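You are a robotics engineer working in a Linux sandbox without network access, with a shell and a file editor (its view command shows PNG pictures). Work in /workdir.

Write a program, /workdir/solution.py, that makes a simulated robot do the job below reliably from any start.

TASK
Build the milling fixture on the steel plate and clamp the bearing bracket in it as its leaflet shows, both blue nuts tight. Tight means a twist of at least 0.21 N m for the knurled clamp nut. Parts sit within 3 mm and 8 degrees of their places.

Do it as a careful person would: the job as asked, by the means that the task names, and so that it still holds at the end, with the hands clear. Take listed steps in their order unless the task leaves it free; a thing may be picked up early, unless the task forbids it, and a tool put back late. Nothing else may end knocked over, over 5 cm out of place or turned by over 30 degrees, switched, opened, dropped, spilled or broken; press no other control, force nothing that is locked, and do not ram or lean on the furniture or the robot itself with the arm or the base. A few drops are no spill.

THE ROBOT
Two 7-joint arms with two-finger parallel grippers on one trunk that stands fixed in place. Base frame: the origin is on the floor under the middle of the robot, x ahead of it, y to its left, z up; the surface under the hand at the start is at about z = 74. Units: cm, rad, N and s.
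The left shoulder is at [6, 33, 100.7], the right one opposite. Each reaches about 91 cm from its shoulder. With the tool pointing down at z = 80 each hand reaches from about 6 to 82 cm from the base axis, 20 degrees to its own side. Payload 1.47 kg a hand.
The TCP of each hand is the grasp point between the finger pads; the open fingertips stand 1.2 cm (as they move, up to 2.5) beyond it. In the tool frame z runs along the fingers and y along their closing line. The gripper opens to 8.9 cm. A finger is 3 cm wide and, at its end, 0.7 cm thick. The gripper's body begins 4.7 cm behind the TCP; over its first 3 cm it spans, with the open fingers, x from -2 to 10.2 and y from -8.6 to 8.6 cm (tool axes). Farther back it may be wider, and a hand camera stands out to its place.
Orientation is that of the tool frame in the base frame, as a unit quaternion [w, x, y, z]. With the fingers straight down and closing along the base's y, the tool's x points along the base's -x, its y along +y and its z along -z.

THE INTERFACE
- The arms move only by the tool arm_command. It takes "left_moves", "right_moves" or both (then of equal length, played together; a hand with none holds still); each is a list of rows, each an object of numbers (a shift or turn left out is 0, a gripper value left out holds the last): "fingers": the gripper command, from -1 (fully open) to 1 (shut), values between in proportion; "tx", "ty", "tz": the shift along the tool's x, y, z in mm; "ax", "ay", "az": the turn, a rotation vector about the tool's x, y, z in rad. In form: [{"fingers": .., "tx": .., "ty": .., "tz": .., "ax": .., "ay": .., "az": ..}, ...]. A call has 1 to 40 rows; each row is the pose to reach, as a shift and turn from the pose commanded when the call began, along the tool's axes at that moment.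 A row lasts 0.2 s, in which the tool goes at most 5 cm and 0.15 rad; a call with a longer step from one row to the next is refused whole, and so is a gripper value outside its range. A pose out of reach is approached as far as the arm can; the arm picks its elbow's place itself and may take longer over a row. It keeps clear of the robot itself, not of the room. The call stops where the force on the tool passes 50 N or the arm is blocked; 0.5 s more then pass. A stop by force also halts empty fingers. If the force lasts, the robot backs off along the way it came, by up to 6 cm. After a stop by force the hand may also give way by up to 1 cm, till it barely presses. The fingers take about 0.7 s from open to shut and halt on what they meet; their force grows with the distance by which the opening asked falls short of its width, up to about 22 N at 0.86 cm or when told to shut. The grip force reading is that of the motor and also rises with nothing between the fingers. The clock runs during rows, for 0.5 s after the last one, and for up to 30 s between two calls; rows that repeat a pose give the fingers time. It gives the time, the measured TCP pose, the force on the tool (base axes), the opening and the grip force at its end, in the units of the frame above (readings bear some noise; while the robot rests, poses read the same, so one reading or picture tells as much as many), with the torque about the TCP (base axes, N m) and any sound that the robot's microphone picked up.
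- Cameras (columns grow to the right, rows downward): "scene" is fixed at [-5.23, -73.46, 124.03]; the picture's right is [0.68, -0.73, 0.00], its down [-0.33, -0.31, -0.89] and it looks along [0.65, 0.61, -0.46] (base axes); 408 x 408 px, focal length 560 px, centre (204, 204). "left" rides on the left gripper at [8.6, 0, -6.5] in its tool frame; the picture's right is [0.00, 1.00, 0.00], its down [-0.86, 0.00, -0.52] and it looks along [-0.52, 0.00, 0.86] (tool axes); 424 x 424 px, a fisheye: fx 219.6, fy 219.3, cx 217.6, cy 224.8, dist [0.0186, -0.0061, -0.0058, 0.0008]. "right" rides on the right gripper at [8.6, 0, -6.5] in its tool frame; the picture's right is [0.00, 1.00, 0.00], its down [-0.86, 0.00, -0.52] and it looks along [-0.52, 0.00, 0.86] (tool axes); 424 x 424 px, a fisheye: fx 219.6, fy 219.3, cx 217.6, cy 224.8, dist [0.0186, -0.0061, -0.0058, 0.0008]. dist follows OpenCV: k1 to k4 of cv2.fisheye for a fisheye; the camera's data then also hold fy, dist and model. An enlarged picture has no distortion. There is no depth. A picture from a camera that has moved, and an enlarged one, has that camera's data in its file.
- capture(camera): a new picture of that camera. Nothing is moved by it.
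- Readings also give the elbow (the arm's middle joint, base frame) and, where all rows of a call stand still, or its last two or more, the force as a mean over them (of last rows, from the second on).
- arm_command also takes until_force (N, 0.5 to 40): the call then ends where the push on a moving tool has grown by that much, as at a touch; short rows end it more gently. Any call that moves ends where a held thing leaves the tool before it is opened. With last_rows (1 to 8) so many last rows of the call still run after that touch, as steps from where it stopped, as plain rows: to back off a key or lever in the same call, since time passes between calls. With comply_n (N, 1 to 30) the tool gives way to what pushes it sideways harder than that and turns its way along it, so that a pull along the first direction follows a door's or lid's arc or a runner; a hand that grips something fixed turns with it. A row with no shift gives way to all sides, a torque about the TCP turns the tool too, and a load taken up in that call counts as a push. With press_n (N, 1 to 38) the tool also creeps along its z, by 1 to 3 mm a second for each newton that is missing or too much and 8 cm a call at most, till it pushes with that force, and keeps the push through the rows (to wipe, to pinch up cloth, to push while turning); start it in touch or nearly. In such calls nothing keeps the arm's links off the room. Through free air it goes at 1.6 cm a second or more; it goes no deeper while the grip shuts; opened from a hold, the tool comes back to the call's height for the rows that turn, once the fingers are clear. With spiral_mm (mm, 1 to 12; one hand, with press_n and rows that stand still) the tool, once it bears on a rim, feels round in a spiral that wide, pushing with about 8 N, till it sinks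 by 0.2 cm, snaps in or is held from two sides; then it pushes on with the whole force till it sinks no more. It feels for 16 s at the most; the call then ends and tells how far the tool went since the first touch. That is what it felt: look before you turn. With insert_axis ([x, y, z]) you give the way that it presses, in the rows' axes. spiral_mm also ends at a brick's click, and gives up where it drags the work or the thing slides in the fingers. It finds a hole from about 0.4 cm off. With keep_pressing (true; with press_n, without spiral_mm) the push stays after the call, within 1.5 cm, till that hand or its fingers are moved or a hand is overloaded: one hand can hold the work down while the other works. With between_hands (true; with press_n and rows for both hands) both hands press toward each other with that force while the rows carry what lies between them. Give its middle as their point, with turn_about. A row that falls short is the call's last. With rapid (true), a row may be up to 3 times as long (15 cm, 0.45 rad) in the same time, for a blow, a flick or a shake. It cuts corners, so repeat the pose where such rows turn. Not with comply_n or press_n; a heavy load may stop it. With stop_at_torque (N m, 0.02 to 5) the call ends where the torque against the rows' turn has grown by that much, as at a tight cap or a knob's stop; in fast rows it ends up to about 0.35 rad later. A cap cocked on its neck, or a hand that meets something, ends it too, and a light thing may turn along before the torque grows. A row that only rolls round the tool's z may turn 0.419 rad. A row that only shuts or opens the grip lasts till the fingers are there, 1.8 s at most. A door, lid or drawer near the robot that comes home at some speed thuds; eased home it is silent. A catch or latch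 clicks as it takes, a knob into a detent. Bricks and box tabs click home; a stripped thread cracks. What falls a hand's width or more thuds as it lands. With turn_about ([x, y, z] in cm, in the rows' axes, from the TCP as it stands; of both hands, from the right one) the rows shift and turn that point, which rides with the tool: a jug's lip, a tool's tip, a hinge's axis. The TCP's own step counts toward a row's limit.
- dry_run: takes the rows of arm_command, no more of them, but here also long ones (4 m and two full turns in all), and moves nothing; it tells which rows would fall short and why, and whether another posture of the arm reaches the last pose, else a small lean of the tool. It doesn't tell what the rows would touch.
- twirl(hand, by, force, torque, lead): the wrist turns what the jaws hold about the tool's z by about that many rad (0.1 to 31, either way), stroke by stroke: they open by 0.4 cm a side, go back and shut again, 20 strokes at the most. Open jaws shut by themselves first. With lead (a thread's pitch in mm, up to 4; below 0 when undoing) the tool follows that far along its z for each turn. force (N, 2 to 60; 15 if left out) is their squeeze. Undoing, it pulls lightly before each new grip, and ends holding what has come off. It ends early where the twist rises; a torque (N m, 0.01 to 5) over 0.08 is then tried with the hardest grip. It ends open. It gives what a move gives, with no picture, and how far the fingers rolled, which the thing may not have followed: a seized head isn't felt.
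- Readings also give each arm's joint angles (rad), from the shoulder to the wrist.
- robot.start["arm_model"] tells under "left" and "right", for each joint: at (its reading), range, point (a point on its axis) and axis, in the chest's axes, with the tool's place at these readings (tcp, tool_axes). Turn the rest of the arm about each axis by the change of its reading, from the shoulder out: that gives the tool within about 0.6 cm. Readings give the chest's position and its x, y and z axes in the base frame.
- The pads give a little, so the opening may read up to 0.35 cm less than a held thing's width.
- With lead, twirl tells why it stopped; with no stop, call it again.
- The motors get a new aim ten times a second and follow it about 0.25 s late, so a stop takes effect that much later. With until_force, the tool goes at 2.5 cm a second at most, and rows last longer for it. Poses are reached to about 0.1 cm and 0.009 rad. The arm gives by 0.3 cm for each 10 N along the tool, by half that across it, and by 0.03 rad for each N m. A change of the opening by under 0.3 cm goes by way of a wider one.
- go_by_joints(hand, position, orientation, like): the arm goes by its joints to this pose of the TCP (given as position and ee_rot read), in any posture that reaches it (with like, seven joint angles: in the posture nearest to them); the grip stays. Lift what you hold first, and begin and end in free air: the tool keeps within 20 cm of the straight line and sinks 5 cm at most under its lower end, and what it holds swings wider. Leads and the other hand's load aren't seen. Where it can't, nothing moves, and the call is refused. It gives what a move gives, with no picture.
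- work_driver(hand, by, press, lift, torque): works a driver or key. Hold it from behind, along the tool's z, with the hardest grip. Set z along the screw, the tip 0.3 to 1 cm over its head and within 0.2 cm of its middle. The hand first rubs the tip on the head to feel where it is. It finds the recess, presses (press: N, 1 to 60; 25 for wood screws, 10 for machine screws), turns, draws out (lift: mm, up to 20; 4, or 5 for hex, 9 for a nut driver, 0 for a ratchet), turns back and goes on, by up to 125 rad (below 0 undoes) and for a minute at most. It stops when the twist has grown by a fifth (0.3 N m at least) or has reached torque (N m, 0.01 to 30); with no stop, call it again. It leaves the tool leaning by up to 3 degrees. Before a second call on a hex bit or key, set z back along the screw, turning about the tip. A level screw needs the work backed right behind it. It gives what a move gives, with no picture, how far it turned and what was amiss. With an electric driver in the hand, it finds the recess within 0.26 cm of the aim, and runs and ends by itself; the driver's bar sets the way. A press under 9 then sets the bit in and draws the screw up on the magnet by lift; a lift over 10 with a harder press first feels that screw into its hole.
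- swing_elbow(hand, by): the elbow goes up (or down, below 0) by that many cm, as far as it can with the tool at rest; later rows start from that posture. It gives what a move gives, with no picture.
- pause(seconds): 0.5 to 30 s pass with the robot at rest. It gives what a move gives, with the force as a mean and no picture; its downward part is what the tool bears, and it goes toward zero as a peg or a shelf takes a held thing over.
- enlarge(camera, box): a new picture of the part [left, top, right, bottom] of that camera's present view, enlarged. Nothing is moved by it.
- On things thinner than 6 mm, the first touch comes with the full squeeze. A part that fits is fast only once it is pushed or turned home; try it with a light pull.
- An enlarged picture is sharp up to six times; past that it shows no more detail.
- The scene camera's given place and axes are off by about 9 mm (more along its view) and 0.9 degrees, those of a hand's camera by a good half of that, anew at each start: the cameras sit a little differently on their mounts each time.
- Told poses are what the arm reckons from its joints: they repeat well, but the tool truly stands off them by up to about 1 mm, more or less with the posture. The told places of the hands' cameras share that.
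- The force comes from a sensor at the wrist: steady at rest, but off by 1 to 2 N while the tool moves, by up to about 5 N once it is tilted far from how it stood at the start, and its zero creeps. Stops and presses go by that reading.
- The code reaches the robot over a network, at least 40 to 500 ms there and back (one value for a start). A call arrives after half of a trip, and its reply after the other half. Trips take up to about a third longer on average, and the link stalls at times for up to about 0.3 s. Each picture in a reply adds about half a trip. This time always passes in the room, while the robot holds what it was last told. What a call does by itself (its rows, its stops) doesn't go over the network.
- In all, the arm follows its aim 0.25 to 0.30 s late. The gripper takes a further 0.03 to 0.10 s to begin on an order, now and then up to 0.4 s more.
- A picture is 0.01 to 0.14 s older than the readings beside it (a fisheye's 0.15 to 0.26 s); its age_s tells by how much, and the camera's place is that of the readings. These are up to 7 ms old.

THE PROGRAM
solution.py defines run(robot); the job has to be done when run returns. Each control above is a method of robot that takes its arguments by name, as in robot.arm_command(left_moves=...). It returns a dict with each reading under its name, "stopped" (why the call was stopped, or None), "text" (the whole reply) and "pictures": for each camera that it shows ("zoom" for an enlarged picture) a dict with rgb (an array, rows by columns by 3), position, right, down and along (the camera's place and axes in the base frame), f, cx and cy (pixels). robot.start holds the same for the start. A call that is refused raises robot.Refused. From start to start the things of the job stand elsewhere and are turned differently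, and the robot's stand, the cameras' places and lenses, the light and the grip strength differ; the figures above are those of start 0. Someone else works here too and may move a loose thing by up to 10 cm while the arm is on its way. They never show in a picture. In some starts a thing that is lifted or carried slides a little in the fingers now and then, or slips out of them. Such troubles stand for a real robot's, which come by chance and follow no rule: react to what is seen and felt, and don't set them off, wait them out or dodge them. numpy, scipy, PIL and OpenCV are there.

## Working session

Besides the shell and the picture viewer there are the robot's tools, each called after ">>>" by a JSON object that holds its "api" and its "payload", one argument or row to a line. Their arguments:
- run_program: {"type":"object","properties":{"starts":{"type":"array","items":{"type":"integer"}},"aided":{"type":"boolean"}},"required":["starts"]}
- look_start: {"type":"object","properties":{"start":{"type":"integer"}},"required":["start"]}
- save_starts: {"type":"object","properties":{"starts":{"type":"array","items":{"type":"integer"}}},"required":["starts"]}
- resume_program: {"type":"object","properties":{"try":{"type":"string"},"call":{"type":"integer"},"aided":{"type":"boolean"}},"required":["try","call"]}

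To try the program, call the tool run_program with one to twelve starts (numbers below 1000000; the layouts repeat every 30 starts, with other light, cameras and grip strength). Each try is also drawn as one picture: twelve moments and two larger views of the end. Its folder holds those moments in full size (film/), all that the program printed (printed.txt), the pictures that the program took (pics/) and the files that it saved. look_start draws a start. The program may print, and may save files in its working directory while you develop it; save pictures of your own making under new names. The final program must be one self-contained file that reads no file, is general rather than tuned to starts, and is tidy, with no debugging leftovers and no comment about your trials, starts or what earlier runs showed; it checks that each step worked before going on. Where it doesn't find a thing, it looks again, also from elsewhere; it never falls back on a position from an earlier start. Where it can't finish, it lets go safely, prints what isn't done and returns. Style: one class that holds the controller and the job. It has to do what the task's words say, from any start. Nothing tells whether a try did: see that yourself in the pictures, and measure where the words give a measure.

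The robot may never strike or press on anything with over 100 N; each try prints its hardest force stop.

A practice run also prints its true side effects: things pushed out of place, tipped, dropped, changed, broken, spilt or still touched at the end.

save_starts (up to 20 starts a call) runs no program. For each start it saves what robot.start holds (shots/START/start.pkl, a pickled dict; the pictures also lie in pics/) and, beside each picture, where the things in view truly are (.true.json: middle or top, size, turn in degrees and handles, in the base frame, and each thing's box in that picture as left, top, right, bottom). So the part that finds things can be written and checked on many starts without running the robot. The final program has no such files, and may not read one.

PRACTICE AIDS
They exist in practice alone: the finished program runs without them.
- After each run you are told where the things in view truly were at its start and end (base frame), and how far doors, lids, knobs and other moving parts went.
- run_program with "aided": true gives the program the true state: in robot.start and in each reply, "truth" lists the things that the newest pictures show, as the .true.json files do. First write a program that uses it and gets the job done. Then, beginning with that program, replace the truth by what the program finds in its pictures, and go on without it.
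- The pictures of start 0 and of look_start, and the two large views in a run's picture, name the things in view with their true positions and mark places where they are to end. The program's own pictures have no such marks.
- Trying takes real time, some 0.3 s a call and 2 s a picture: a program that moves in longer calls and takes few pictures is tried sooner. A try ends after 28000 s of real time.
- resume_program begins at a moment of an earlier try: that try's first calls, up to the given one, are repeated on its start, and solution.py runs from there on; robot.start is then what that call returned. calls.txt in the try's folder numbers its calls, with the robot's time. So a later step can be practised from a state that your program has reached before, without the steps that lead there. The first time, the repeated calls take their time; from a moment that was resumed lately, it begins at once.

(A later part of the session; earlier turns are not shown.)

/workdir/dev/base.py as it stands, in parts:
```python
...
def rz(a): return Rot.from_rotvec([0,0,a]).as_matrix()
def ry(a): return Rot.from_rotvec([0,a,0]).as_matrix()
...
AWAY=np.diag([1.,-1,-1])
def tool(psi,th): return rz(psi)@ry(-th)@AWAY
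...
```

View /workdir/dev/m.png

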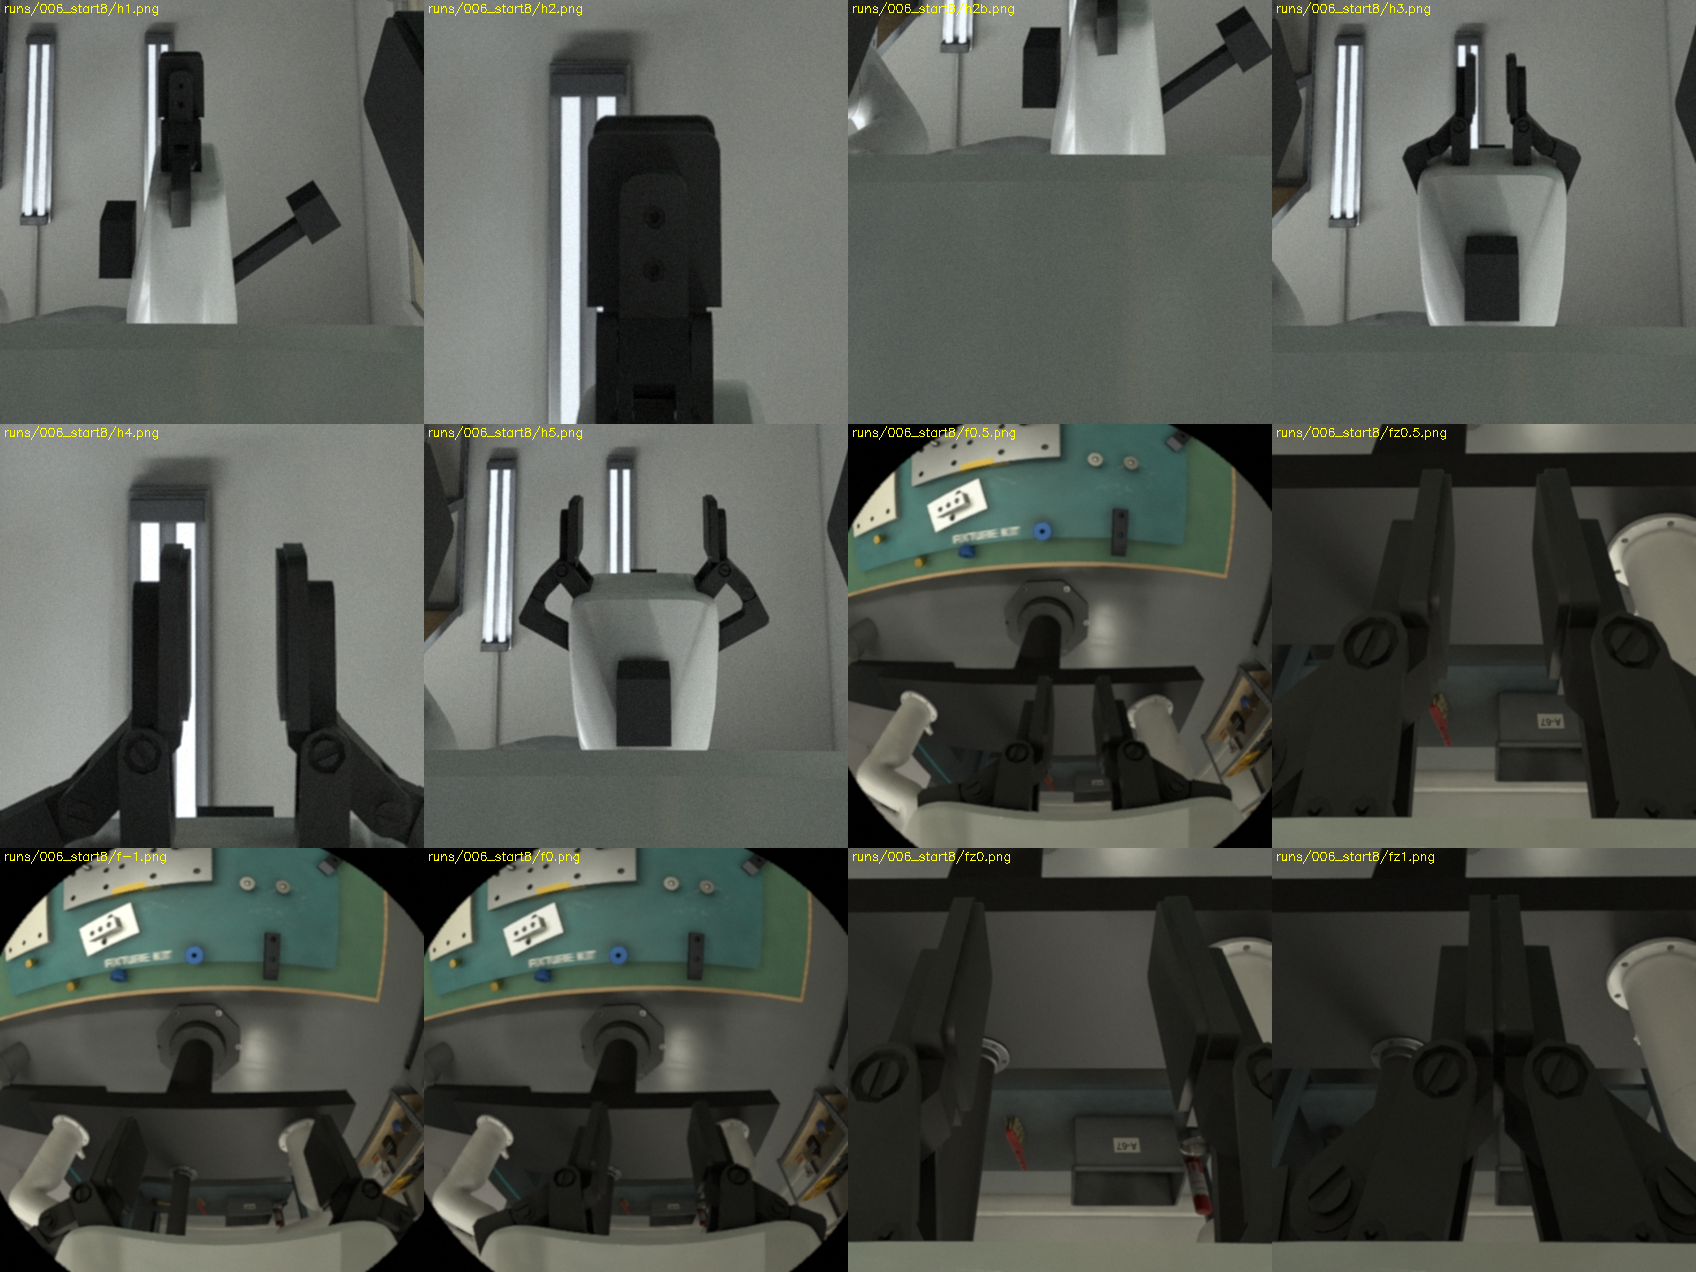

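```bash
cd /workdir
python3 - <<'E'
import pickle,cv2,numpy as np
S=50
xs=np.arange(67-9,67+9,1/S); ys=np.arange(2+15,2-15,-1/S)
X,Y=np.meshgrid(xs[::-1],ys,indexing='ij'); P=np.dstack([X,Y,np.full_like(X,76.4)])
M=np.zeros(X.shape+(3,),np.uint8)
for i in range(8):
    p=pickle.load(open(f'runs/005_start8/p{i}.pkl','rb'))
    v=(P-p['position'])@np.array([p['right'],p['down'],p['along']]).T
    u=(p['cx']+p['f']*v[...,0]/v[...,2]).astype('f4'); w=(p['cy']+p['f']*v[...,1]/v[...,2]).astype('f4')
    im=cv2.remap(p['rgb'],u,w,1); m=(u>1)&(u<422)&(w>1)&(w<422); M[m]=im[m]
cv2.imwrite('dev/m.png',M[:,:,::-1])
E
```

```text
(no output)
```

View /workdir/dev/m.png

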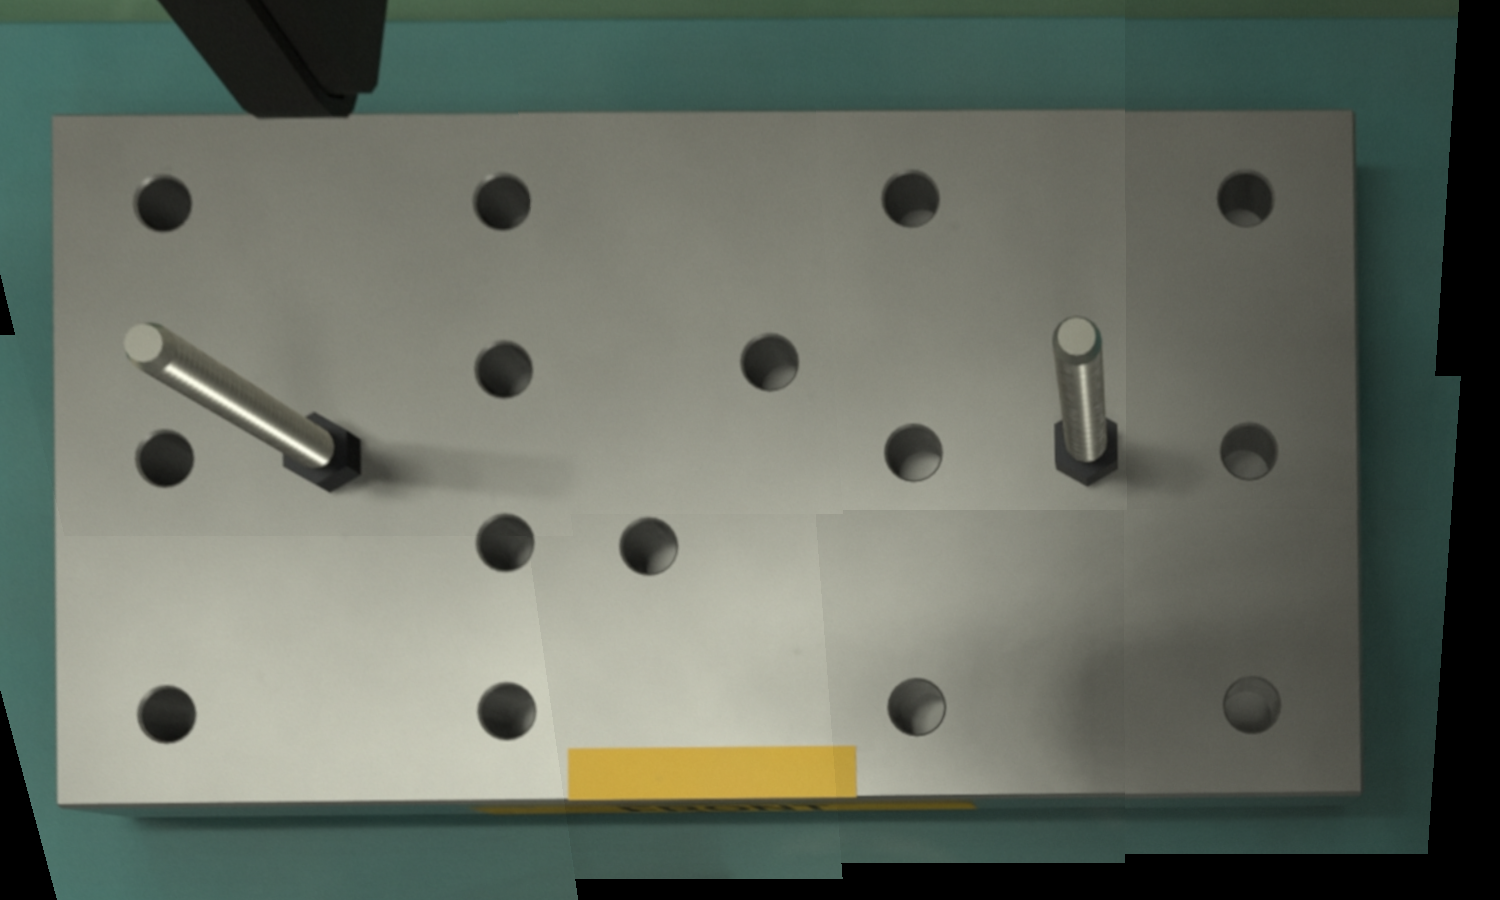

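```bash
cd /workdir
cat > dev/collect.py <<'E'
import numpy as np, cv2, pickle
from scipy.spatial.transform import Rotation as Rot
def q2R(q): return Rot.from_quat([q[1],q[2],q[3],q[0]]).as_matrix()
AWAY=np.diag([1.,-1,-1])
def tool(e): return Rot.from_euler('ZYX',[e[0],-e[1],e[2]]).as_matrix()@AWAY
SH={'left':np.array([6,33,100.7]),'right':np.array([6,-33,100.7])}
def stretch(h,p,R):
    w=p-24.7*R[:,2]-SH[h]; a=w@R[:,2]; return np.hypot(np.sqrt(w@w-a*a)-7.6,a)
class C:
    def __init__(s,robot):
        s.r=robot; s.st=dict(robot.start); s.n=0; s.log=[]; s.cmd={}; s.truth={}
        for h in SH:
            j=s.st[h+'_joint angles'][6]*robot.start['arm_model'][h]['axis'][6][2]
            s.cmd[h]=np.r_[s.st[h+'_position'],np.pi*np.sign(j),0,0]
    def rows(s,h,t,n=None):
        c=s.cmd[h]; R0=tool(c[3:])
        n=n or max(1,int(np.ceil(max(np.linalg.norm(t[:3]-c[:3])/4.5,np.linalg.norm(t[3:]-c[3:])/0.14))))
        out=[]
        for i in list(range(1,n+1))+[n]:
            q=c+(t-c)*i/n; d=R0.T@(q[:3]-c[:3])*10; w=Rot.from_matrix(R0.T@tool(q[3:])).as_rotvec()
            out.append(dict(zip(('tx','ty','tz','ax','ay','az'),map(float,np.r_[d,w]))))
        return out
    def go(s,n=None,**ts):
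        r=s.r.arm_command(**{h+'_moves':s.rows(h,np.array(t,float),n) for h,t in ts.items()}); s.n+=1; s.st.update(r)
        for h,t in ts.items():
            t=np.array(t,float); p=np.array(r[h+'_position']); e=Rot.from_matrix(q2R(r[h+'_ee_rot'])@AWAY).as_euler('ZYX')*[1,-1,1]
            e[0]+=2*np.pi*round((t[3]-e[0])/2/np.pi); m=np.r_[p,e]; bad=np.linalg.norm(m[:3]-t[:3])>0.3
            s.log.append(('move',h,t,m,r[h+'_joint angles'],r['stopped'],stretch(h,t[:3],tool(t[3:]))))
            s.cmd[h]=t+(m-t)*(1 if bad else 0.25)
    def zoom(s,h,P,rad,tag):
        p=np.array(s.st[h+'_position']);R=q2R(s.st[h+'_ee_rot']); m=s.r.start['pictures'][h]
        v=np.array([[0,1,0],[-.855,0,-.518],[-.518,0,.855]])@(R.T@(P-p)-[8.6,0,-6.5]); r=np.hypot(v[0],v[1]); t=np.arctan2(r,v[2])
        u=np.array([m['cx'],m['cy']])+m['f']*t*v[:2]/r; w=max(35,m['f']*np.arctan(rad/np.linalg.norm(v)))
        r=s.r.enlarge(camera=h,box=[int(np.clip(x,0,424)) for x in (*(u-w),*(u+w))]); s.n+=1
        z={k:v for k,v in r['pictures']['zoom'].items() if k!='rgb'}
        for t in r.get('truth',[]): s.truth[(t['name'],tuple(t['centre']))]=t
        s.log.append(('pic',h,tag,s.n,z,p,R,P))
    def view(s,h,P,q,psi,ths):
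        for th in ths:
            R=tool([psi,th,0]); p=P-R@q
            if stretch(h,p,R)<63: break
        s.go(**{h:np.r_[p,psi,th,0]})
def run(robot):
    c=C(robot)
    park={'left':[34,48,98,0,0,0],'right':[34,-48,98,0,0,0]}
    c.go(n=26,left=park['left'],right=[48,-12,102,0,0.3,0])
    c.zoom('right',np.array([66,-4,76.]),30,'first')
    for t in robot.start['truth']: c.truth[(t['name'],tuple(t['centre']))]=t
    w=[t['centre'] for t in c.truth.values() if t['name']=='thick washer']
    P=np.array([w[0][0]+7,max(a[1] for a in w)+18,76.4])
    for h in ('right','left'):
        rad=np.arctan2(*(P-SH[h])[1::-1])
        for dp,q,ths in ((0,[0,0,18],[.3,.45,.6,.75]),(.7,[1,0,14],[.1,.3,.5,.7,.9]),(0,[2,0,13],[.8]),(-.7,[1,0,14],[.1,.3,.5,.7,.9])):
            c.view(h,P,q,rad+dp,ths); c.zoom(h,P,13,'plate')
        for dy in (-29,-13,3,19,35):
            if (P[1]+dy>0)!=(h=='left'): continue
            for dx in (-16,5):
                X=P+[dx,dy,-1.4]; c.view(h,X,[0,0,21],0,[.3,.45,.6,.75]); c.zoom(h,X,13.5,'tile')
        ts=sorted([t for t in c.truth.values() if t['name'].split()[-1] in('pad','pin','post','nut','strap','bracket','washer')],key=lambda t:t['centre'][1])
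        for t in ts:
            X=np.array(t['centre'])
            if (X[1]>0)!=(h=='left'): continue
            psi=np.arctan2(*(X-SH[h])[1::-1]); far=np.linalg.norm((X-SH[h])[:2])>68 or X[0]>P[0]+2
            for sy in (-5.5,5.5):
                c.view(h,X,[3,sy,11],psi,[.65,.8] if far else [0]); c.zoom(h,X,{'strap':5.5,'bracket':7}.get(t['name'].split()[-1],3.5),t)
        c.go(**{h:[45,np.sign(SH[h][1])*25,98,0,0,0]}); c.go(**{h:park[h]})
    pickle.dump(dict(log=c.log,truth=list(c.truth.values()),P=P),open('data.pkl','wb'))
E
cp dev/collect.py solution.py
```

```text
(no output)
```

>>> {"api": "run_program", "payload": {
  "starts": [30,36,37,38,40,43,48,51,53,55,56,57],
  "aided": true
}}

```text
start 30: the program ran to its end; ended at 118 s after 98 calls; force stops 0; side effects: none; picture: runs/007_start30/film.png
truly, at the start (base frame, cm): rest pad middle [51.7, 5.2, 76.1], turned -72.0 degrees; rest pad middle [44.3, 10.4, 76.1], turned -47.0 degrees; rest pad middle [60.3, 26.5, 75.3], turned 18.0 degrees; locating pin middle [75.6, 11.8, 74.7], turned -90.0 degrees; locating pin middle [49.3, 0.7, 76.9], turned -32.0 degrees; heel post middle [72.2, 27.4, 76.2], turned -82.0 degrees; heel post middle [39.1, 2.5, 76.2], turned -123.0 degrees; bearing bracket middle [42.7, -39.3, 76.5], turned -170.0 degrees; clamping strap middle [40.7, -26.1, 75.1], turned -81.0 degrees; thick washer middle [55.0, -26.0, 75.9], turned -90.0 degrees; clamping strap middle [60.6, -37.9, 75.4], turned -170.0 degrees; thick washer middle [55.0, -31.5, 75.9], turned -90.0 degrees; knurled clamp nut middle [49.3, -23.3, 75.7], turned 111.0 degrees; knurled clamp nut middle [43.8, -10.9, 75.7], turned 163.0 degrees; fixture kit board middle [57.0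, -8.0, 75.2], turned -90.0 degrees; fixture plate middle [62.0, -8.0, 78.3], turned -90.0 degrees
truly, at the end (base frame, cm): rest pad middle [51.7, 5.2, 76.1], turned -72.0 degrees; rest pad middle [44.3, 10.4, 76.1], turned -47.0 degrees; rest pad middle [60.3, 26.5, 75.3], turned 18.0 degrees; locating pin middle [75.6, 11.8, 74.7], turned -90.0 degrees; locating pin middle [49.3, 0.7, 76.9], turned -32.0 degrees; heel post middle [72.2, 27.4, 76.2], turned -82.0 degrees; heel post middle [39.1, 2.5, 76.2], turned -123.0 degrees; bearing bracket middle [42.7, -39.3, 76.5], turned -170.0 degrees; clamping strap middle [40.7, -26.1, 75.1], turned -81.0 degrees; thick washer middle [55.0, -26.0, 75.9], turned -90.0 degrees; clamping strap middle [60.6, -37.9, 75.4], turned -170.0 degrees; thick washer middle [55.0, -31.5, 75.9], turned -90.0 degrees; knurled clamp nut middle [49.3, -23.3, 75.7], turned 111.0 degrees; knurled clamp nut middle [43.8, -10.9, 75.7], turned 163.0 degrees; fixed jaw middle [66.0, 49.2, 75.1], turned 92.0 degrees; sliding jaw middle [66.0, 42.8, 75.1], turned 92.0 degrees

start 36: the program ran to its end; ended at 127 s after 98 calls; force stops 0; side effects: none; picture: runs/007_start36/film.png
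truly, at the start (base frame, cm): rest pad middle [49.6, 23.4, 74.9], turned -103.0 degrees; rest pad middle [74.4, 45.7, 75.3], turned 108.0 degrees; rest pad middle [55.7, 32.4, 76.1], turned -113.0 degrees; locating pin middle [62.9, 18.1, 76.9], turned 20.0 degrees; locating pin middle [68.7, 45.8, 76.1], turned 80.0 degrees; heel post middle [79.8, 28.5, 75.8], turned -90.0 degrees; heel post middle [68.5, 41.7, 76.2], turned 3.0 degrees; bearing bracket middle [54.7, 10.6, 76.5], turned 4.0 degrees; clamping strap middle [69.0, -24.5, 75.4], turned 39.0 degrees; thick washer middle [65.0, -11.0, 75.9], turned -90.0 degrees; clamping strap middle [77.3, -21.7, 75.4], turned -53.0 degrees; thick washer middle [65.0, -16.5, 75.9], turned -90.0 degrees; knurled clamp nut middle [51.1, -23.2, 75.0], turned 143.0 degrees; knurled clamp nut middle [61.7, -24.7, 75.7], turned 166.0 degrees; fixture kit board middle [67.0, 7.0, 75.2], turned -90.0 degrees
truly, at the end (base frame, cm): rest pad middle [49.6, 23.4, 74.9], turned -103.0 degrees; rest pad middle [74.4, 45.7, 75.3], turned 108.0 degrees; rest pad middle [55.7, 32.4, 76.1], turned -113.0 degrees; locating pin middle [62.9, 18.1, 76.9], turned 20.0 degrees; locating pin middle [68.7, 45.8, 76.1], turned 80.0 degrees; heel post middle [79.8, 28.5, 75.8], turned -90.0 degrees; heel post middle [68.5, 41.7, 76.2], turned 3.0 degrees; bearing bracket middle [54.7, 10.6, 76.5], turned 4.0 degrees; clamping strap middle [69.0, -24.5, 75.4], turned 39.0 degrees; thick washer middle [65.0, -11.0, 75.9], turned -90.0 degrees; clamping strap middle [77.3, -21.7, 75.4], turned -53.0 degrees; thick washer middle [65.0, -16.5, 75.9], turned -90.0 degrees; knurled clamp nut middle [51.1, -23.2, 75.0], turned 143.0 degrees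; knurled clamp nut middle [61.7, -24.7, 75.7], turned 166.0 degrees

start 37: the program ran to its end; ended at 118 s after 98 calls; force stops 1, the hardest at 50 N; side effects: fx plate was pushed out of place; picture: runs/007_start37/film.png
truly, at the start (base frame, cm): rest pad middle [78.9, 4.0, 75.3], turned -123.0 degrees; rest pad middle [53.1, 29.6, 75.3], turned 114.0 degrees; rest pad middle [49.5, -12.1, 76.1], turned -80.0 degrees; locating pin middle [60.5, 27.2, 74.9], turned 23.0 degrees; locating pin middle [67.4, 29.1, 74.8], turned -179.0 degrees; heel post middle [74.7, 11.5, 77.0], turned 108.0 degrees; heel post middle [57.1, 27.4, 76.2], turned -101.0 degrees; bearing bracket middle [49.7, 0.7, 76.5], turned 120.0 degrees; clamping strap middle [45.9, -24.9, 75.1], turned 72.0 degrees; thick washer middle [60.0, -26.0, 75.9], turned -90.0 degrees; clamping strap middle [69.6, -38.1, 75.4], turned -41.0 degrees; thick washer middle [60.0, -31.5, 75.9], turned -90.0 degrees; knurled clamp nut middle [51.7, -24.3, 75.7], turned -22.0 degrees; knurled clamp nut middle [61.2, -36.6, 75.7], turned 11.0 degrees; fixture kit board middle [62.0, -8.0, 75.2], turned -90.0 degrees; fixture plate middle [67.0, -8.0, 78.3], turned -90.0 degrees
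truly, at the end (base frame, cm): rest pad middle [53.1, 29.6, 75.3], turned 114.0 degrees; rest pad middle [49.8, -10.3, 76.1], turned -79.0 degrees; locating pin middle [60.5, 28.8, 75.0], turned 22.0 degrees; locating pin middle [67.4, 30.0, 74.7], turned 171.0 degrees; heel post middle [73.0, 12.9, 76.4], turned 132.0 degrees; heel post middle [57.0, 28.2, 76.2], turned -104.0 degrees; bearing bracket middle [49.8, 2.4, 76.5], turned 121.0 degrees; clamping strap middle [45.9, -23.8, 75.0], turned 78.0 degrees; thick washer middle [60.3, -24.1, 75.9], turned -90.0 degrees; clamping strap middle [70.0, -36.3, 75.4], turned -41.0 degrees; thick washer middle [60.4, -29.6, 75.9], turned -90.0 degrees; knurled clamp nut middle [52.0, -22.6, 75.7], turned -21.0 degrees; knurled clamp nut middle [61.6, -34.9, 75.7], turned 11.0 degrees; fixed jaw middle [71.0, 49.2, 75.1], turned 92.0 degrees; sliding jaw middle [71.0, 42.8, 75.1], turned 92.0 degrees

start 38: the program ran to its end; ended at 119 s after 98 calls; force stops 0; side effects: none; picture: runs/007_start38/film.png
truly, at the start (base frame, cm): rest pad middle [52.6, 24.7, 76.1], turned -77.0 degrees; rest pad middle [45.7, 15.2, 75.3], turned 128.0 degrees; rest pad middle [79.2, 27.5, 75.3], turned -95.0 degrees; locating pin middle [75.0, 38.0, 76.1], turned 1.0 degrees; locating pin middle [75.0, 32.4, 76.9], turned -45.0 degrees; heel post middle [67.5, 41.0, 76.2], turned -40.0 degrees; heel post middle [74.9, 24.5, 77.0], turned -23.0 degrees; bearing bracket middle [54.4, 6.5, 76.5], turned -77.0 degrees; clamping strap middle [68.0, -31.1, 75.4], turned -37.0 degrees; thick washer middle [60.0, -16.0, 75.9], turned -90.0 degrees; clamping strap middle [48.0, -20.0, 75.4], turned 0.0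 degrees; thick washer middle [60.0, -21.5, 75.9], turned -90.0 degrees; knurled clamp nut middle [46.1, 5.3, 75.3], turned -96.0 degrees; knurled clamp nut middle [48.2, -7.9, 75.7], turned -143.0 degrees; fixture kit board middle [62.0, 2.0, 75.2], turned -90.0 degrees; fixture plate middle [67.0, 2.0, 78.3], turned -90.0 degrees
truly, at the end (base frame, cm): rest pad middle [52.6, 24.7, 76.1], turned -77.0 degrees; rest pad middle [45.7, 15.2, 75.3], turned 128.0 degrees; rest pad middle [79.2, 27.5, 75.3], turned -95.0 degrees; locating pin middle [75.0, 38.0, 76.1], turned 1.0 degrees; locating pin middle [75.0, 32.4, 76.9], turned -45.0 degrees; heel post middle [67.5, 41.0, 76.2], turned -40.0 degrees; heel post middle [74.9, 24.5, 77.0], turned -23.0 degrees; bearing bracket middle [54.4, 6.5, 76.5], turned -77.0 degrees; clamping strap middle [68.0, -31.1, 75.4], turned -37.0 degrees; thick washer middle [60.0, -16.0, 75.9], turned -90.0 degrees; clamping strap middle [48.0, -20.0, 75.4], turned 0.0 degrees; thick washer middle [60.0, -21.5, 75.9], turned -90.0 degrees; knurled clamp nut middle [46.1, 5.3, 75.3], turned -96.0 degrees; knurled clamp nut middle [48.2, -7.9, 75.7], turned -143.0 degrees; sliding jaw middle [71.0, 52.8, 75.1], turned 92.0 degrees

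start 40: the program ran to its end; ended at 124 s after 98 calls; force stops 0; side effects: none; picture: runs/007_start40/film.png
truly, at the start (base frame, cm): rest pad middle [81.6, -11.6, 76.1], turned 88.0 degrees; rest pad middle [53.7, -8.9, 76.1], turned 119.0 degrees; rest pad middle [52.5, 13.4, 76.1], turned -178.0 degrees; locating pin middle [70.8, 2.2, 75.6], turned -7.0 degrees; locating pin middle [58.7, 7.0, 76.9], turned -16.0 degrees; heel post middle [58.7, 17.7, 77.0], turned -174.0 degrees; heel post middle [57.2, -12.0, 77.0], turned -92.0 degrees; bearing bracket middle [57.6, -0.7, 76.5], turned 169.0 degrees; clamping strap middle [62.6, -43.1, 75.4], turned 86.0 degrees; thick washer middle [65.0, -31.0, 75.9], turned -90.0 degrees; clamping strap middle [79.7, -36.6, 75.4], turned 58.0 degrees; thick washer middle [65.0, -36.5, 75.9], turned -90.0 degrees; knurled clamp nut middle [56.4, -20.8, 75.7], turned -139.0 degrees; knurled clamp nut middle [74.3, -48.4, 75.3], turned 140.0 degrees
truly, at the end (base frame, cm): rest pad middle [81.6, -11.6, 76.1], turned 88.0 degrees; rest pad middle [53.7, -8.9, 76.1], turned 119.0 degrees; rest pad middle [52.5, 13.4, 76.1], turned -178.0 degrees; locating pin middle [70.8, 2.2, 75.6], turned -7.0 degrees; locating pin middle [58.7, 7.0, 76.9], turned -16.0 degrees; heel post middle [58.7, 17.7, 77.0], turned -174.0 degrees; heel post middle [57.2, -12.0, 77.0], turned -92.0 degrees; bearing bracket middle [57.6, -0.7, 76.5], turned 169.0 degrees; clamping strap middle [62.6, -43.1, 75.4], turned 86.0 degrees; thick washer middle [65.0, -31.0, 75.9], turned -90.0 degrees; clamping strap middle [79.7, -36.6, 75.4], turned 58.0 degrees; thick washer middle [65.0, -36.5, 75.9], turned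 -90.0 degrees; knurled clamp nut middle [56.4, -20.8, 75.7], turned -139.0 degrees; knurled clamp nut middle [74.3, -48.4, 75.3], turned 140.0 degrees

start 43: the program ran to its end; ended at 117 s after 98 calls; force stops 0; side effects: none; picture: runs/007_start43/film.png
truly, at the start (base frame, cm): rest pad middle [49.9, 32.2, 75.3], turned 51.0 degrees; rest pad middle [49.9, 4.1, 76.1], turned 94.0 degrees; rest pad middle [62.7, 33.4, 75.3], turned -18.0 degrees; locating pin middle [73.3, 20.5, 76.9], turned -105.0 degrees; locating pin middle [80.3, 21.3, 74.7], turned 90.0 degrees; heel post middle [73.1, 17.1, 77.0], turned 81.0 degrees; heel post middle [57.1, 31.9, 75.2], turned -9.0 degrees; bearing bracket middle [50.0, 17.2, 76.5], turned 102.0 degrees; clamping strap middle [65.4, -22.3, 75.4], turned 116.0 degrees; thick washer middle [60.0, -21.0, 75.9], turned -90.0 degrees; clamping strap middle [68.3, -34.1, 75.4], turned -64.0 degrees; thick washer middle [60.0, -26.5, 75.9], turned -90.0 degrees; knurled clamp nut middle [51.8, -9.4, 75.7], turned -76.0 degrees; knurled clamp nut middle [56.3, -4.2, 75.7], turned 77.0 degrees; sliding jaw middle [71.0, 47.8, 75.1], turned 92.0 degrees; clamping knob middle [79.7, 45.8, 75.8], turned -90.0 degrees
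truly, at the end (base frame, cm): rest pad middle [49.9, 32.2, 75.3], turned 51.0 degrees; rest pad middle [49.9, 4.1, 76.1], turned 94.0 degrees; rest pad middle [62.7, 33.4, 75.3], turned -18.0 degrees; locating pin middle [73.3, 20.5, 76.9], turned -105.0 degrees; locating pin middle [80.3, 21.3, 74.7], turned 90.0 degrees; heel post middle [73.1, 17.1, 77.0], turned 81.0 degrees; heel post middle [57.1, 31.9, 75.2], turned -9.0 degrees; bearing bracket middle [50.0, 17.2, 76.5], turned 102.0 degrees; clamping strap middle [65.4, -22.3, 75.4], turned 116.0 degrees; thick washer middle [60.0, -21.0, 75.9], turned -90.0 degrees; clamping strap middle [68.3, -34.1, 75.4], turned -64.0 degrees; thick washer middle [60.0, -26.5, 75.9], turned -90.0 degrees; knurled clamp nut middle [51.8, -9.4, 75.7], turned -76.0 degrees; knurled clamp nut middle [56.3, -4.2, 75.7], turned 77.0 degrees; sliding jaw middle [71.0, 47.8, 75.1], turned 92.0 degrees; fixed jaw middle [71.0, 54.2, 75.1], turned 92.0 degrees

start 48: the program ran to its end; ended at 119 s after 98 calls; force stops 0; side effects: none; picture: runs/007_start48/film.png
truly, at the start (base frame, cm): rest pad middle [38.2, 16.9, 75.3], turned -169.0 degrees; rest pad middle [66.0, 37.4, 75.3], turned -119.0 degrees; rest pad middle [71.7, 14.0, 76.1], turned 59.0 degrees; locating pin middle [58.0, 38.6, 76.1], turned 104.0 degrees; locating pin middle [39.1, 9.1, 76.1], turned -106.0 degrees; heel post middle [66.4, 41.2, 76.2], turned 162.0 degrees; heel post middle [51.3, 6.3, 77.0], turned -135.0 degrees; bearing bracket middle [43.3, 31.1, 76.5], turned -106.0 degrees; clamping strap middle [39.4, -1.9, 74.6], turned -77.0 degrees; thick washer middle [55.0, -16.0, 75.9], turned -90.0 degrees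; clamping strap middle [66.2, -32.1, 75.3], turned 156.0 degrees; thick washer middle [55.0, -21.5, 75.9], turned -90.0 degrees; knurled clamp nut middle [48.5, -12.2, 75.7], turned -114.0 degrees; knurled clamp nut middle [42.9, -21.8, 75.7], turned -115.0 degrees; fixture plate middle [62.0, 2.0, 78.3], turned -90.0 degrees; fixture kit board middle [57.0, 2.0, 75.2], turned -90.0 degrees
truly, at the end (base frame, cm): rest pad middle [38.2, 16.9, 75.3], turned -169.0 degrees; rest pad middle [66.0, 37.4, 75.3], turned -119.0 degrees; rest pad middle [71.7, 14.0, 76.1], turned 59.0 degrees; locating pin middle [58.0, 38.6, 76.1], turned 104.0 degrees; locating pin middle [39.1, 9.1, 76.1], turned -106.0 degrees; heel post middle [66.4, 41.2, 76.2], turned 162.0 degrees; heel post middle [51.3, 6.3, 77.0], turned -135.0 degrees; bearing bracket middle [43.3, 31.1, 76.5], turned -106.0 degrees; clamping strap middle [39.4, -1.9, 74.6], turned -77.0 degrees; thick washer middle [55.0, -16.0, 75.9], turned -90.0 degrees; clamping strap middle [66.2, -32.1, 75.3], turned 156.0 degrees; thick washer middle [55.0, -21.5, 75.9], turned -90.0 degrees; knurled clamp nut middle [48.5, -12.2, 75.7], turned -114.0 degrees; knurled clamp nut middle [42.9, -21.8, 75.7], turned -115.0 degrees; sliding jaw middle [66.0, 52.8, 75.1], turned 92.0 degrees; fixed jaw middle [66.0, 59.2, 75.1], turned 92.0 degrees

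start 51: the program ran to its end; ended at 111 s after 98 calls; force stops 0; side effects: none; picture: runs/007_start51/film.png
truly, at the start (base frame, cm): rest pad middle [74.0, 22.6, 76.1], turned -28.0 degrees; rest pad middle [61.5, 28.5, 76.1], turned 78.0 degrees; rest pad middle [63.8, 44.9, 75.3], turned -36.0 degrees; locating pin middle [59.3, 24.0, 76.9], turned 28.0 degrees; locating pin middle [55.6, 18.5, 76.1], turned 53.0 degrees; heel post middle [85.4, 26.3, 77.0], turned -29.0 degrees; heel post middle [74.3, 45.1, 76.2], turned -125.0 degrees; bearing bracket middle [58.1, 3.3, 76.5], turned 38.0 degrees; clamping strap middle [74.1, -20.4, 75.4], turned -96.0 degrees; thick washer middle [70.0, -11.0, 75.9], turned -90.0 degrees; clamping strap middle [58.8, -8.9, 75.4], turned -102.0 degrees; thick washer middle [70.0, -16.5, 75.9], turned -90.0 degrees; knurled clamp nut middle [69.1, -21.9, 75.7], turned -150.0 degrees; knurled clamp nut middle [61.7, 16.3, 75.7], turned -71.0 degrees
truly, at the end (base frame, cm): rest pad middle [74.0, 22.6, 76.1], turned -28.0 degrees; rest pad middle [61.5, 28.5, 76.1], turned 78.0 degrees; rest pad middle [63.8, 44.9, 75.3], turned -36.0 degrees; locating pin middle [59.3, 24.0, 76.9], turned 28.0 degrees; locating pin middle [55.6, 18.5, 76.1], turned 53.0 degrees; heel post middle [85.4, 26.3, 77.0], turned -29.0 degrees; heel post middle [74.3, 45.1, 76.2], turned -125.0 degrees; bearing bracket middle [58.1, 3.3, 76.5], turned 37.0 degrees; clamping strap middle [74.1, -20.4, 75.4], turned -96.0 degrees; thick washer middle [70.0, -11.0, 75.9], turned -90.0 degrees; clamping strap middle [58.8, -8.9, 75.4], turned -102.0 degrees; thick washer middle [70.0, -16.5, 75.9], turned -90.0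 degrees; knurled clamp nut middle [66.0, -17.1, 75.7], turned -157.0 degrees; knurled clamp nut middle [61.7, 16.3, 75.7], turned -71.0 degrees

start 53: the program ran to its end; ended at 125 s after 98 calls; force stops 0; side effects: none; picture: runs/007_start53/film.png
truly, at the start (base frame, cm): rest pad middle [70.8, 31.6, 76.1], turned 52.0 degrees; rest pad middle [43.8, 7.8, 76.1], turned -106.0 degrees; rest pad middle [43.7, 34.3, 76.1], turned -89.0 degrees; locating pin middle [73.6, 11.6, 76.1], turned 102.0 degrees; locating pin middle [62.0, 36.8, 76.1], turned 83.0 degrees; heel post middle [68.6, 18.2, 77.0], turned 74.0 degrees; heel post middle [47.5, 31.7, 75.8], turned 90.0 degrees; bearing bracket middle [46.8, 15.0, 76.5], turned -162.0 degrees; clamping strap middle [54.5, -29.8, 75.4], turned 54.0 degrees; thick washer middle [55.0, -16.0, 75.9], turned -90.0 degrees; clamping strap middle [68.7, -23.7, 75.4], turned 4.0 degrees; thick washer middle [55.0, -21.5, 75.9], turned -90.0 degrees; knurled clamp nut middle [48.5, 0.8, 75.7], turned 115.0 degrees; knurled clamp nut middle [42.8, -25.5, 75.7], turned -95.0 degrees; fixture kit board middle [57.0, 2.0, 75.2], turned -90.0 degrees; fixture plate middle [62.0, 2.0, 78.3], turned -90.0 degrees
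truly, at the end (base frame, cm): rest pad middle [70.8, 31.6, 76.1], turned 52.0 degrees; rest pad middle [43.8, 7.8, 76.1], turned -106.0 degrees; rest pad middle [43.7, 34.3, 76.1], turned -88.0 degrees; locating pin middle [73.6, 11.6, 76.1], turned 102.0 degrees; locating pin middle [62.0, 36.8, 76.1], turned 83.0 degrees; heel post middle [68.6, 18.2, 77.0], turned 74.0 degrees; heel post middle [47.5, 31.7, 75.8], turned 90.0 degrees; bearing bracket middle [46.8, 15.0, 76.5], turned -162.0 degrees; clamping strap middle [54.5, -29.8, 75.4], turned 54.0 degrees; thick washer middle [55.0, -16.0, 75.9], turned -90.0 degrees; clamping strap middle [68.7, -23.7, 75.4], turned 4.0 degrees; thick washer middle [55.0, -21.5, 75.9], turned -90.0 degrees; knurled clamp nut middle [48.5, 0.8, 75.7], turned 115.0 degrees; knurled clamp nut middle [42.8, -25.5, 75.7], turned -95.0 degrees; sliding jaw middle [66.0, 52.8, 75.1], turned 92.0 degrees; fixed jaw middle [66.0, 59.2, 75.1], turned 92.0 degrees

start 55: the program ran to its end; ended at 143 s after 98 calls; force stops 0; side effects: none; picture: runs/007_start55/film.png
truly, at the start (base frame, cm): rest pad middle [68.3, 13.3, 76.1], turned 93.0 degrees; rest pad middle [49.6, 7.4, 76.1], turned 66.0 degrees; rest pad middle [72.5, -6.5, 75.3], turned -147.0 degrees; locating pin middle [46.2, 28.9, 76.1], turned -154.0 degrees; locating pin middle [50.2, -16.6, 76.9], turned 52.0 degrees; heel post middle [71.6, -0.9, 77.0], turned 161.0 degrees; heel post middle [42.5, 7.4, 77.0], turned 176.0 degrees; bearing bracket middle [42.4, -7.7, 76.5], turned 1.0 degrees; clamping strap middle [68.9, -26.6, 75.4], turned -175.0 degrees; thick washer middle [55.0, -26.0, 75.9], turned -90.0 degrees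; clamping strap middle [56.0, -39.0, 75.4], turned -73.0 degrees; thick washer middle [55.0, -31.5, 75.9], turned -90.0 degrees; knurled clamp nut middle [40.5, -35.5, 74.9], turned 166.0 degrees; knurled clamp nut middle [65.6, -43.0, 75.3], turned -72.0 degrees; fixture kit board middle [57.0, -8.0, 75.2], turned -90.0 degrees; fixture plate middle [62.0, -8.0, 78.3], turned -90.0 degrees
truly, at the end (base frame, cm): rest pad middle [68.3, 13.3, 76.1], turned 92.0 degrees; rest pad middle [49.6, 7.4, 76.1], turned 66.0 degrees; locating pin middle [46.2, 28.9, 76.1], turned -154.0 degrees; locating pin middle [50.2, -16.6, 76.9], turned 52.0 degrees; heel post middle [42.5, 7.4, 77.0], turned 175.0 degrees; bearing bracket middle [42.4, -7.7, 76.5], turned 1.0 degrees; clamping strap middle [68.9, -26.6, 75.4], turned -175.0 degrees; thick washer middle [55.0, -26.0, 75.9], turned -90.0 degrees; clamping strap middle [56.0, -39.0, 75.4], turned -73.0 degrees; thick washer middle [55.0, -31.5, 75.9], turned -90.0 degrees; knurled clamp nut middle [40.5, -35.5, 74.9], turned 166.0 degrees; knurled clamp nut middle [65.6, -43.0, 75.3], turned -73.0 degrees; fixed jaw middle [66.0, 49.2, 75.1], turned 92.0 degrees; sliding jaw middle [66.0, 42.8, 75.1], turned 92.0 degrees

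start 56: the program ran to its end; ended at 122 s after 98 calls; force stops 2, the hardest at 50 N; side effects: none; picture: runs/007_start56/film.png
truly, at the start (base frame, cm): rest pad middle [74.2, 29.5, 75.3], turned -107.0 degrees; rest pad middle [70.6, 25.9, 76.1], turned -96.0 degrees; rest pad middle [44.7, 25.1, 76.1], turned 38.0 degrees; locating pin middle [73.5, 16.3, 76.1], turned 158.0 degrees; locating pin middle [39.0, 4.9, 74.7], turned -89.0 degrees; heel post middle [74.3, 23.7, 76.2], turned -8.0 degrees; heel post middle [61.1, 38.0, 76.2], turned 77.0 degrees; bearing bracket middle [48.5, 2.0, 76.5], turned -86.0 degrees; clamping strap middle [63.1, -32.9, 75.1], turned 167.0 degrees; thick washer middle [55.0, -16.0, 75.9], turned -90.0 degrees; clamping strap middle [65.0, -19.9, 75.4], turned -81.0 degrees; thick washer middle [55.0, -21.5, 75.9], turned -90.0 degrees; knurled clamp nut middle [45.4, -8.9, 75.7], turned -39.0 degrees; knurled clamp nut middle [39.9, -1.7, 75.4], turned 81.0 degrees; sliding jaw middle [66.0, 52.8, 75.1], turned 92.0 degrees; clamping knob middle [74.7, 50.8, 75.8], turned -90.0 degrees
truly, at the end (base frame, cm): rest pad middle [74.2, 29.5, 75.3], turned -107.0 degrees; rest pad middle [72.2, 37.6, 76.1], turned -95.0 degrees; rest pad middle [46.0, 34.8, 75.7], turned -19.0 degrees; locating pin middle [74.1, 16.7, 76.1], turned 99.0 degrees; locating pin middle [39.0, 4.9, 74.7], turned -89.0 degrees; heel post middle [74.3, 23.7, 76.2], turned -8.0 degrees; heel post middle [62.1, 48.0, 76.2], turned 99.0 degrees; bearing bracket middle [50.3, 13.4, 76.5], turned -85.0 degrees; clamping strap middle [60.0, -39.0, 74.6], turned 160.0 degrees; thick washer middle [57.0, -4.4, 75.9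], turned -89.0 degrees; clamping strap middle [67.0, -8.3, 75.4], turned -80.0 degrees; thick washer middle [57.1, -9.9, 75.9], turned -89.0 degrees; knurled clamp nut middle [47.4, 2.5, 75.7], turned -38.0 degrees; knurled clamp nut middle [39.9, -1.7, 75.4], turned 81.0 degrees; sliding jaw middle [66.0, 52.8, 75.1], turned 92.0 degrees; fixed jaw middle [66.0, 59.2, 75.1], turned 92.0 degrees

start 57: the program ran to its end; ended at 131 s after 98 calls; force stops 1, the hardest at 50 N; side effects: none; picture: runs/007_start57/film.png
truly, at the start (base frame, cm): rest pad middle [56.9, 17.1, 76.1], turned -112.0 degrees; rest pad middle [62.2, 22.7, 76.1], turned 64.0 degrees; rest pad middle [53.9, 30.0, 76.1], turned -68.0 degrees; locating pin middle [53.3, 34.3, 76.9], turned -4.0 degrees; locating pin middle [67.5, 45.1, 74.8], turned 18.0 degrees; heel post middle [74.4, 43.0, 76.2], turned -30.0 degrees; heel post middle [52.4, 37.8, 75.8], turned -90.0 degrees; bearing bracket middle [50.0, 14.9, 76.5], turned -92.0 degrees; clamping strap middle [50.1, 3.7, 75.4], turned 12.0 degrees; thick washer middle [60.0, -11.0, 75.9], turned -90.0 degrees; clamping strap middle [45.4, -13.1, 75.1], turned 127.0 degrees; thick washer middle [60.0, -16.5, 75.9], turned -90.0 degrees; knurled clamp nut middle [79.4, 2.2, 75.4], turned -88.0 degrees; knurled clamp nut middle [53.2, -3.8, 75.7], turned -111.0 degrees; fixture plate middle [67.0, 7.0, 78.3], turned -90.0 degrees; fixture kit board middle [62.0, 7.0, 75.2], turned -90.0 degrees
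truly, at the end (base frame, cm): rest pad middle [57.3, 20.1, 75.7], turned 170.0 degrees; rest pad middle [62.1, 24.9, 76.4], turned 58.0 degrees; rest pad middle [53.8, 31.1, 76.1], turned -68.0 degrees; locating pin middle [54.1, 37.9, 75.6], turned -23.0 degrees; locating pin middle [67.5, 45.1, 74.8], turned 18.0 degrees; heel post middle [74.4, 43.0, 76.2], turned -30.0 degrees; heel post middle [51.6, 71.7, 75.0], turned -89.0 degrees; bearing bracket middle [50.0, 16.0, 76.5], turned -92.0 degrees; clamping strap middle [50.3, 4.8, 75.4], turned 13.0 degrees; thick washer middle [60.2, -9.8, 75.9], turned -89.0 degrees; clamping strap middle [45.6, -12.4, 75.1], turned 135.0 degrees; thick washer middle [60.3, -15.3, 75.9], turned -90.0 degrees; knurled clamp nut middle [79.4, 2.2, 75.4], turned -88.0 degrees; knurled clamp nut middle [53.4, -2.7, 75.7], turned -110.0 degrees; sliding jaw middle [71.0, 57.8, 75.1], turned 92.0 degrees
```

```bash
cd /workdir; python3 - <<'E'
import pickle,numpy as np,glob
np.set_printoptions(precision=2,suppress=True,linewidth=200)
for f in sorted(glob.glob('runs/007_*/data.pkl')):
    d=pickle.load(open(f,'rb')); prev=None
    for k,l in enumerate(d['log']):
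        if l[0]=='move':
            e=np.linalg.norm(l[2][:3]-l[3][:3])
            if e>0.15 or l[5]: print(f[9:16],k,l[1],'from',prev[2],'to',l[2],'err %.2f'%e,np.array(l[4]),(l[5] or '')[:60],'%.1f'%l[6])
            prev=l
E
```

```text
start37 75 left from [68.46  2.23 82.24 -0.38  0.65  0.  ] to [72.53 12.45 82.24 -0.38  0.65  0.  ] err 3.45 [-0.18  0.78  0.52  1.73 -1.14  0.15  0.77]  48.8
start37 77 left from [72.53 12.45 82.24 -0.38  0.65  0.  ] to [64.42  8.95 83.94 -0.3   0.65  0.  ] err 5.91 [-0.13  0.7   0.44  1.79 -1.2   0.14  0.92] stopped in row 3 (left hand): the force on the tool passed i 42.3
start43 81 left from [65.41 27.56 83.84 -0.18  0.65  0.  ] to [70.51 17.27 81.64 -0.16  0.65  0.  ] err 0.16 [-0.02  0.63  0.18  1.84 -1.25  0.07  1.16]  45.6
start56 75 left from [63.4  13.13 83.04 -0.24  0.65  0.  ] to [66.04 23.81 83.04 -0.24  0.65  0.  ] err 3.47 [-0.7   0.66  0.83  2.04 -1.64  0.2   1.17]  39.9
start56 77 left from [66.04 23.81 83.04 -0.24  0.65  0.  ] to [64.6  19.47 83.14 -0.14  0.65  0.  ] err 1.13 [-0.65  0.61  0.83  2.05 -1.68  0.31  1.37]  39.3
start56 79 left from [64.6  19.47 83.14 -0.14  0.65  0.  ] to [66.08 30.37 83.14 -0.14  0.65  0.  ] err 0.65 [-0.81  0.62  0.77  2.05 -1.67  0.18  1.21]  39.3
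start56 81 left from [66.08 30.37 83.14 -0.14  0.65  0.  ] to [40.66 20.31 87.1  -0.2   0.    0.  ] err 27.04 [-0.8   0.6   0.77  2.06 -1.61  0.19  1.18] stopped in row 2 (left hand): the force on the tool passed i 31.3
start56 91 left from [64.88 24.47 82.24 -0.05  0.65  0.  ] to [65.45 35.46 82.24 -0.05  0.65  0.  ] err 5.62 [-0.56  0.52  0.5   2.05 -1.76  0.09  1.48] stopped in row 4 (left hand): the force on the tool passed i 38.7
start57 59 left from [68.93  0.63 82.34 -0.4   0.65  0.  ] to [73.19 10.77 82.34 -0.4   0.65  0.  ] err 2.73 [-0.32  0.91  0.75  1.65 -1.37  0.32  0.86]  49.9
start57 61 left from [73.19 10.77 82.34 -0.4   0.65  0.  ] to [44.56  0.78 86.4  -0.59  0.    0.  ] err 28.79 [-0.32  0.89  0.75  1.66 -1.36  0.33  0.86] stopped in row 2 (left hand): the force on the tool passed i 43.9
start57 63 left from [44.56  0.78 86.4  -0.59  0.    0.  ] to [50.64  9.94 86.4  -0.59  0.    0.  ] err 0.18 [-0.65  0.62  1.27  2.02 -0.7   1.03  0.37]  43.9
start57 65 left from [50.64  9.94 86.4  -0.59  0.    0.  ] to [45.13 10.95 87.5  -0.39  0.    0.  ] err 0.19 [-0.89  0.46  1.48  2.23 -0.56  0.95  0.53]  39.0
```

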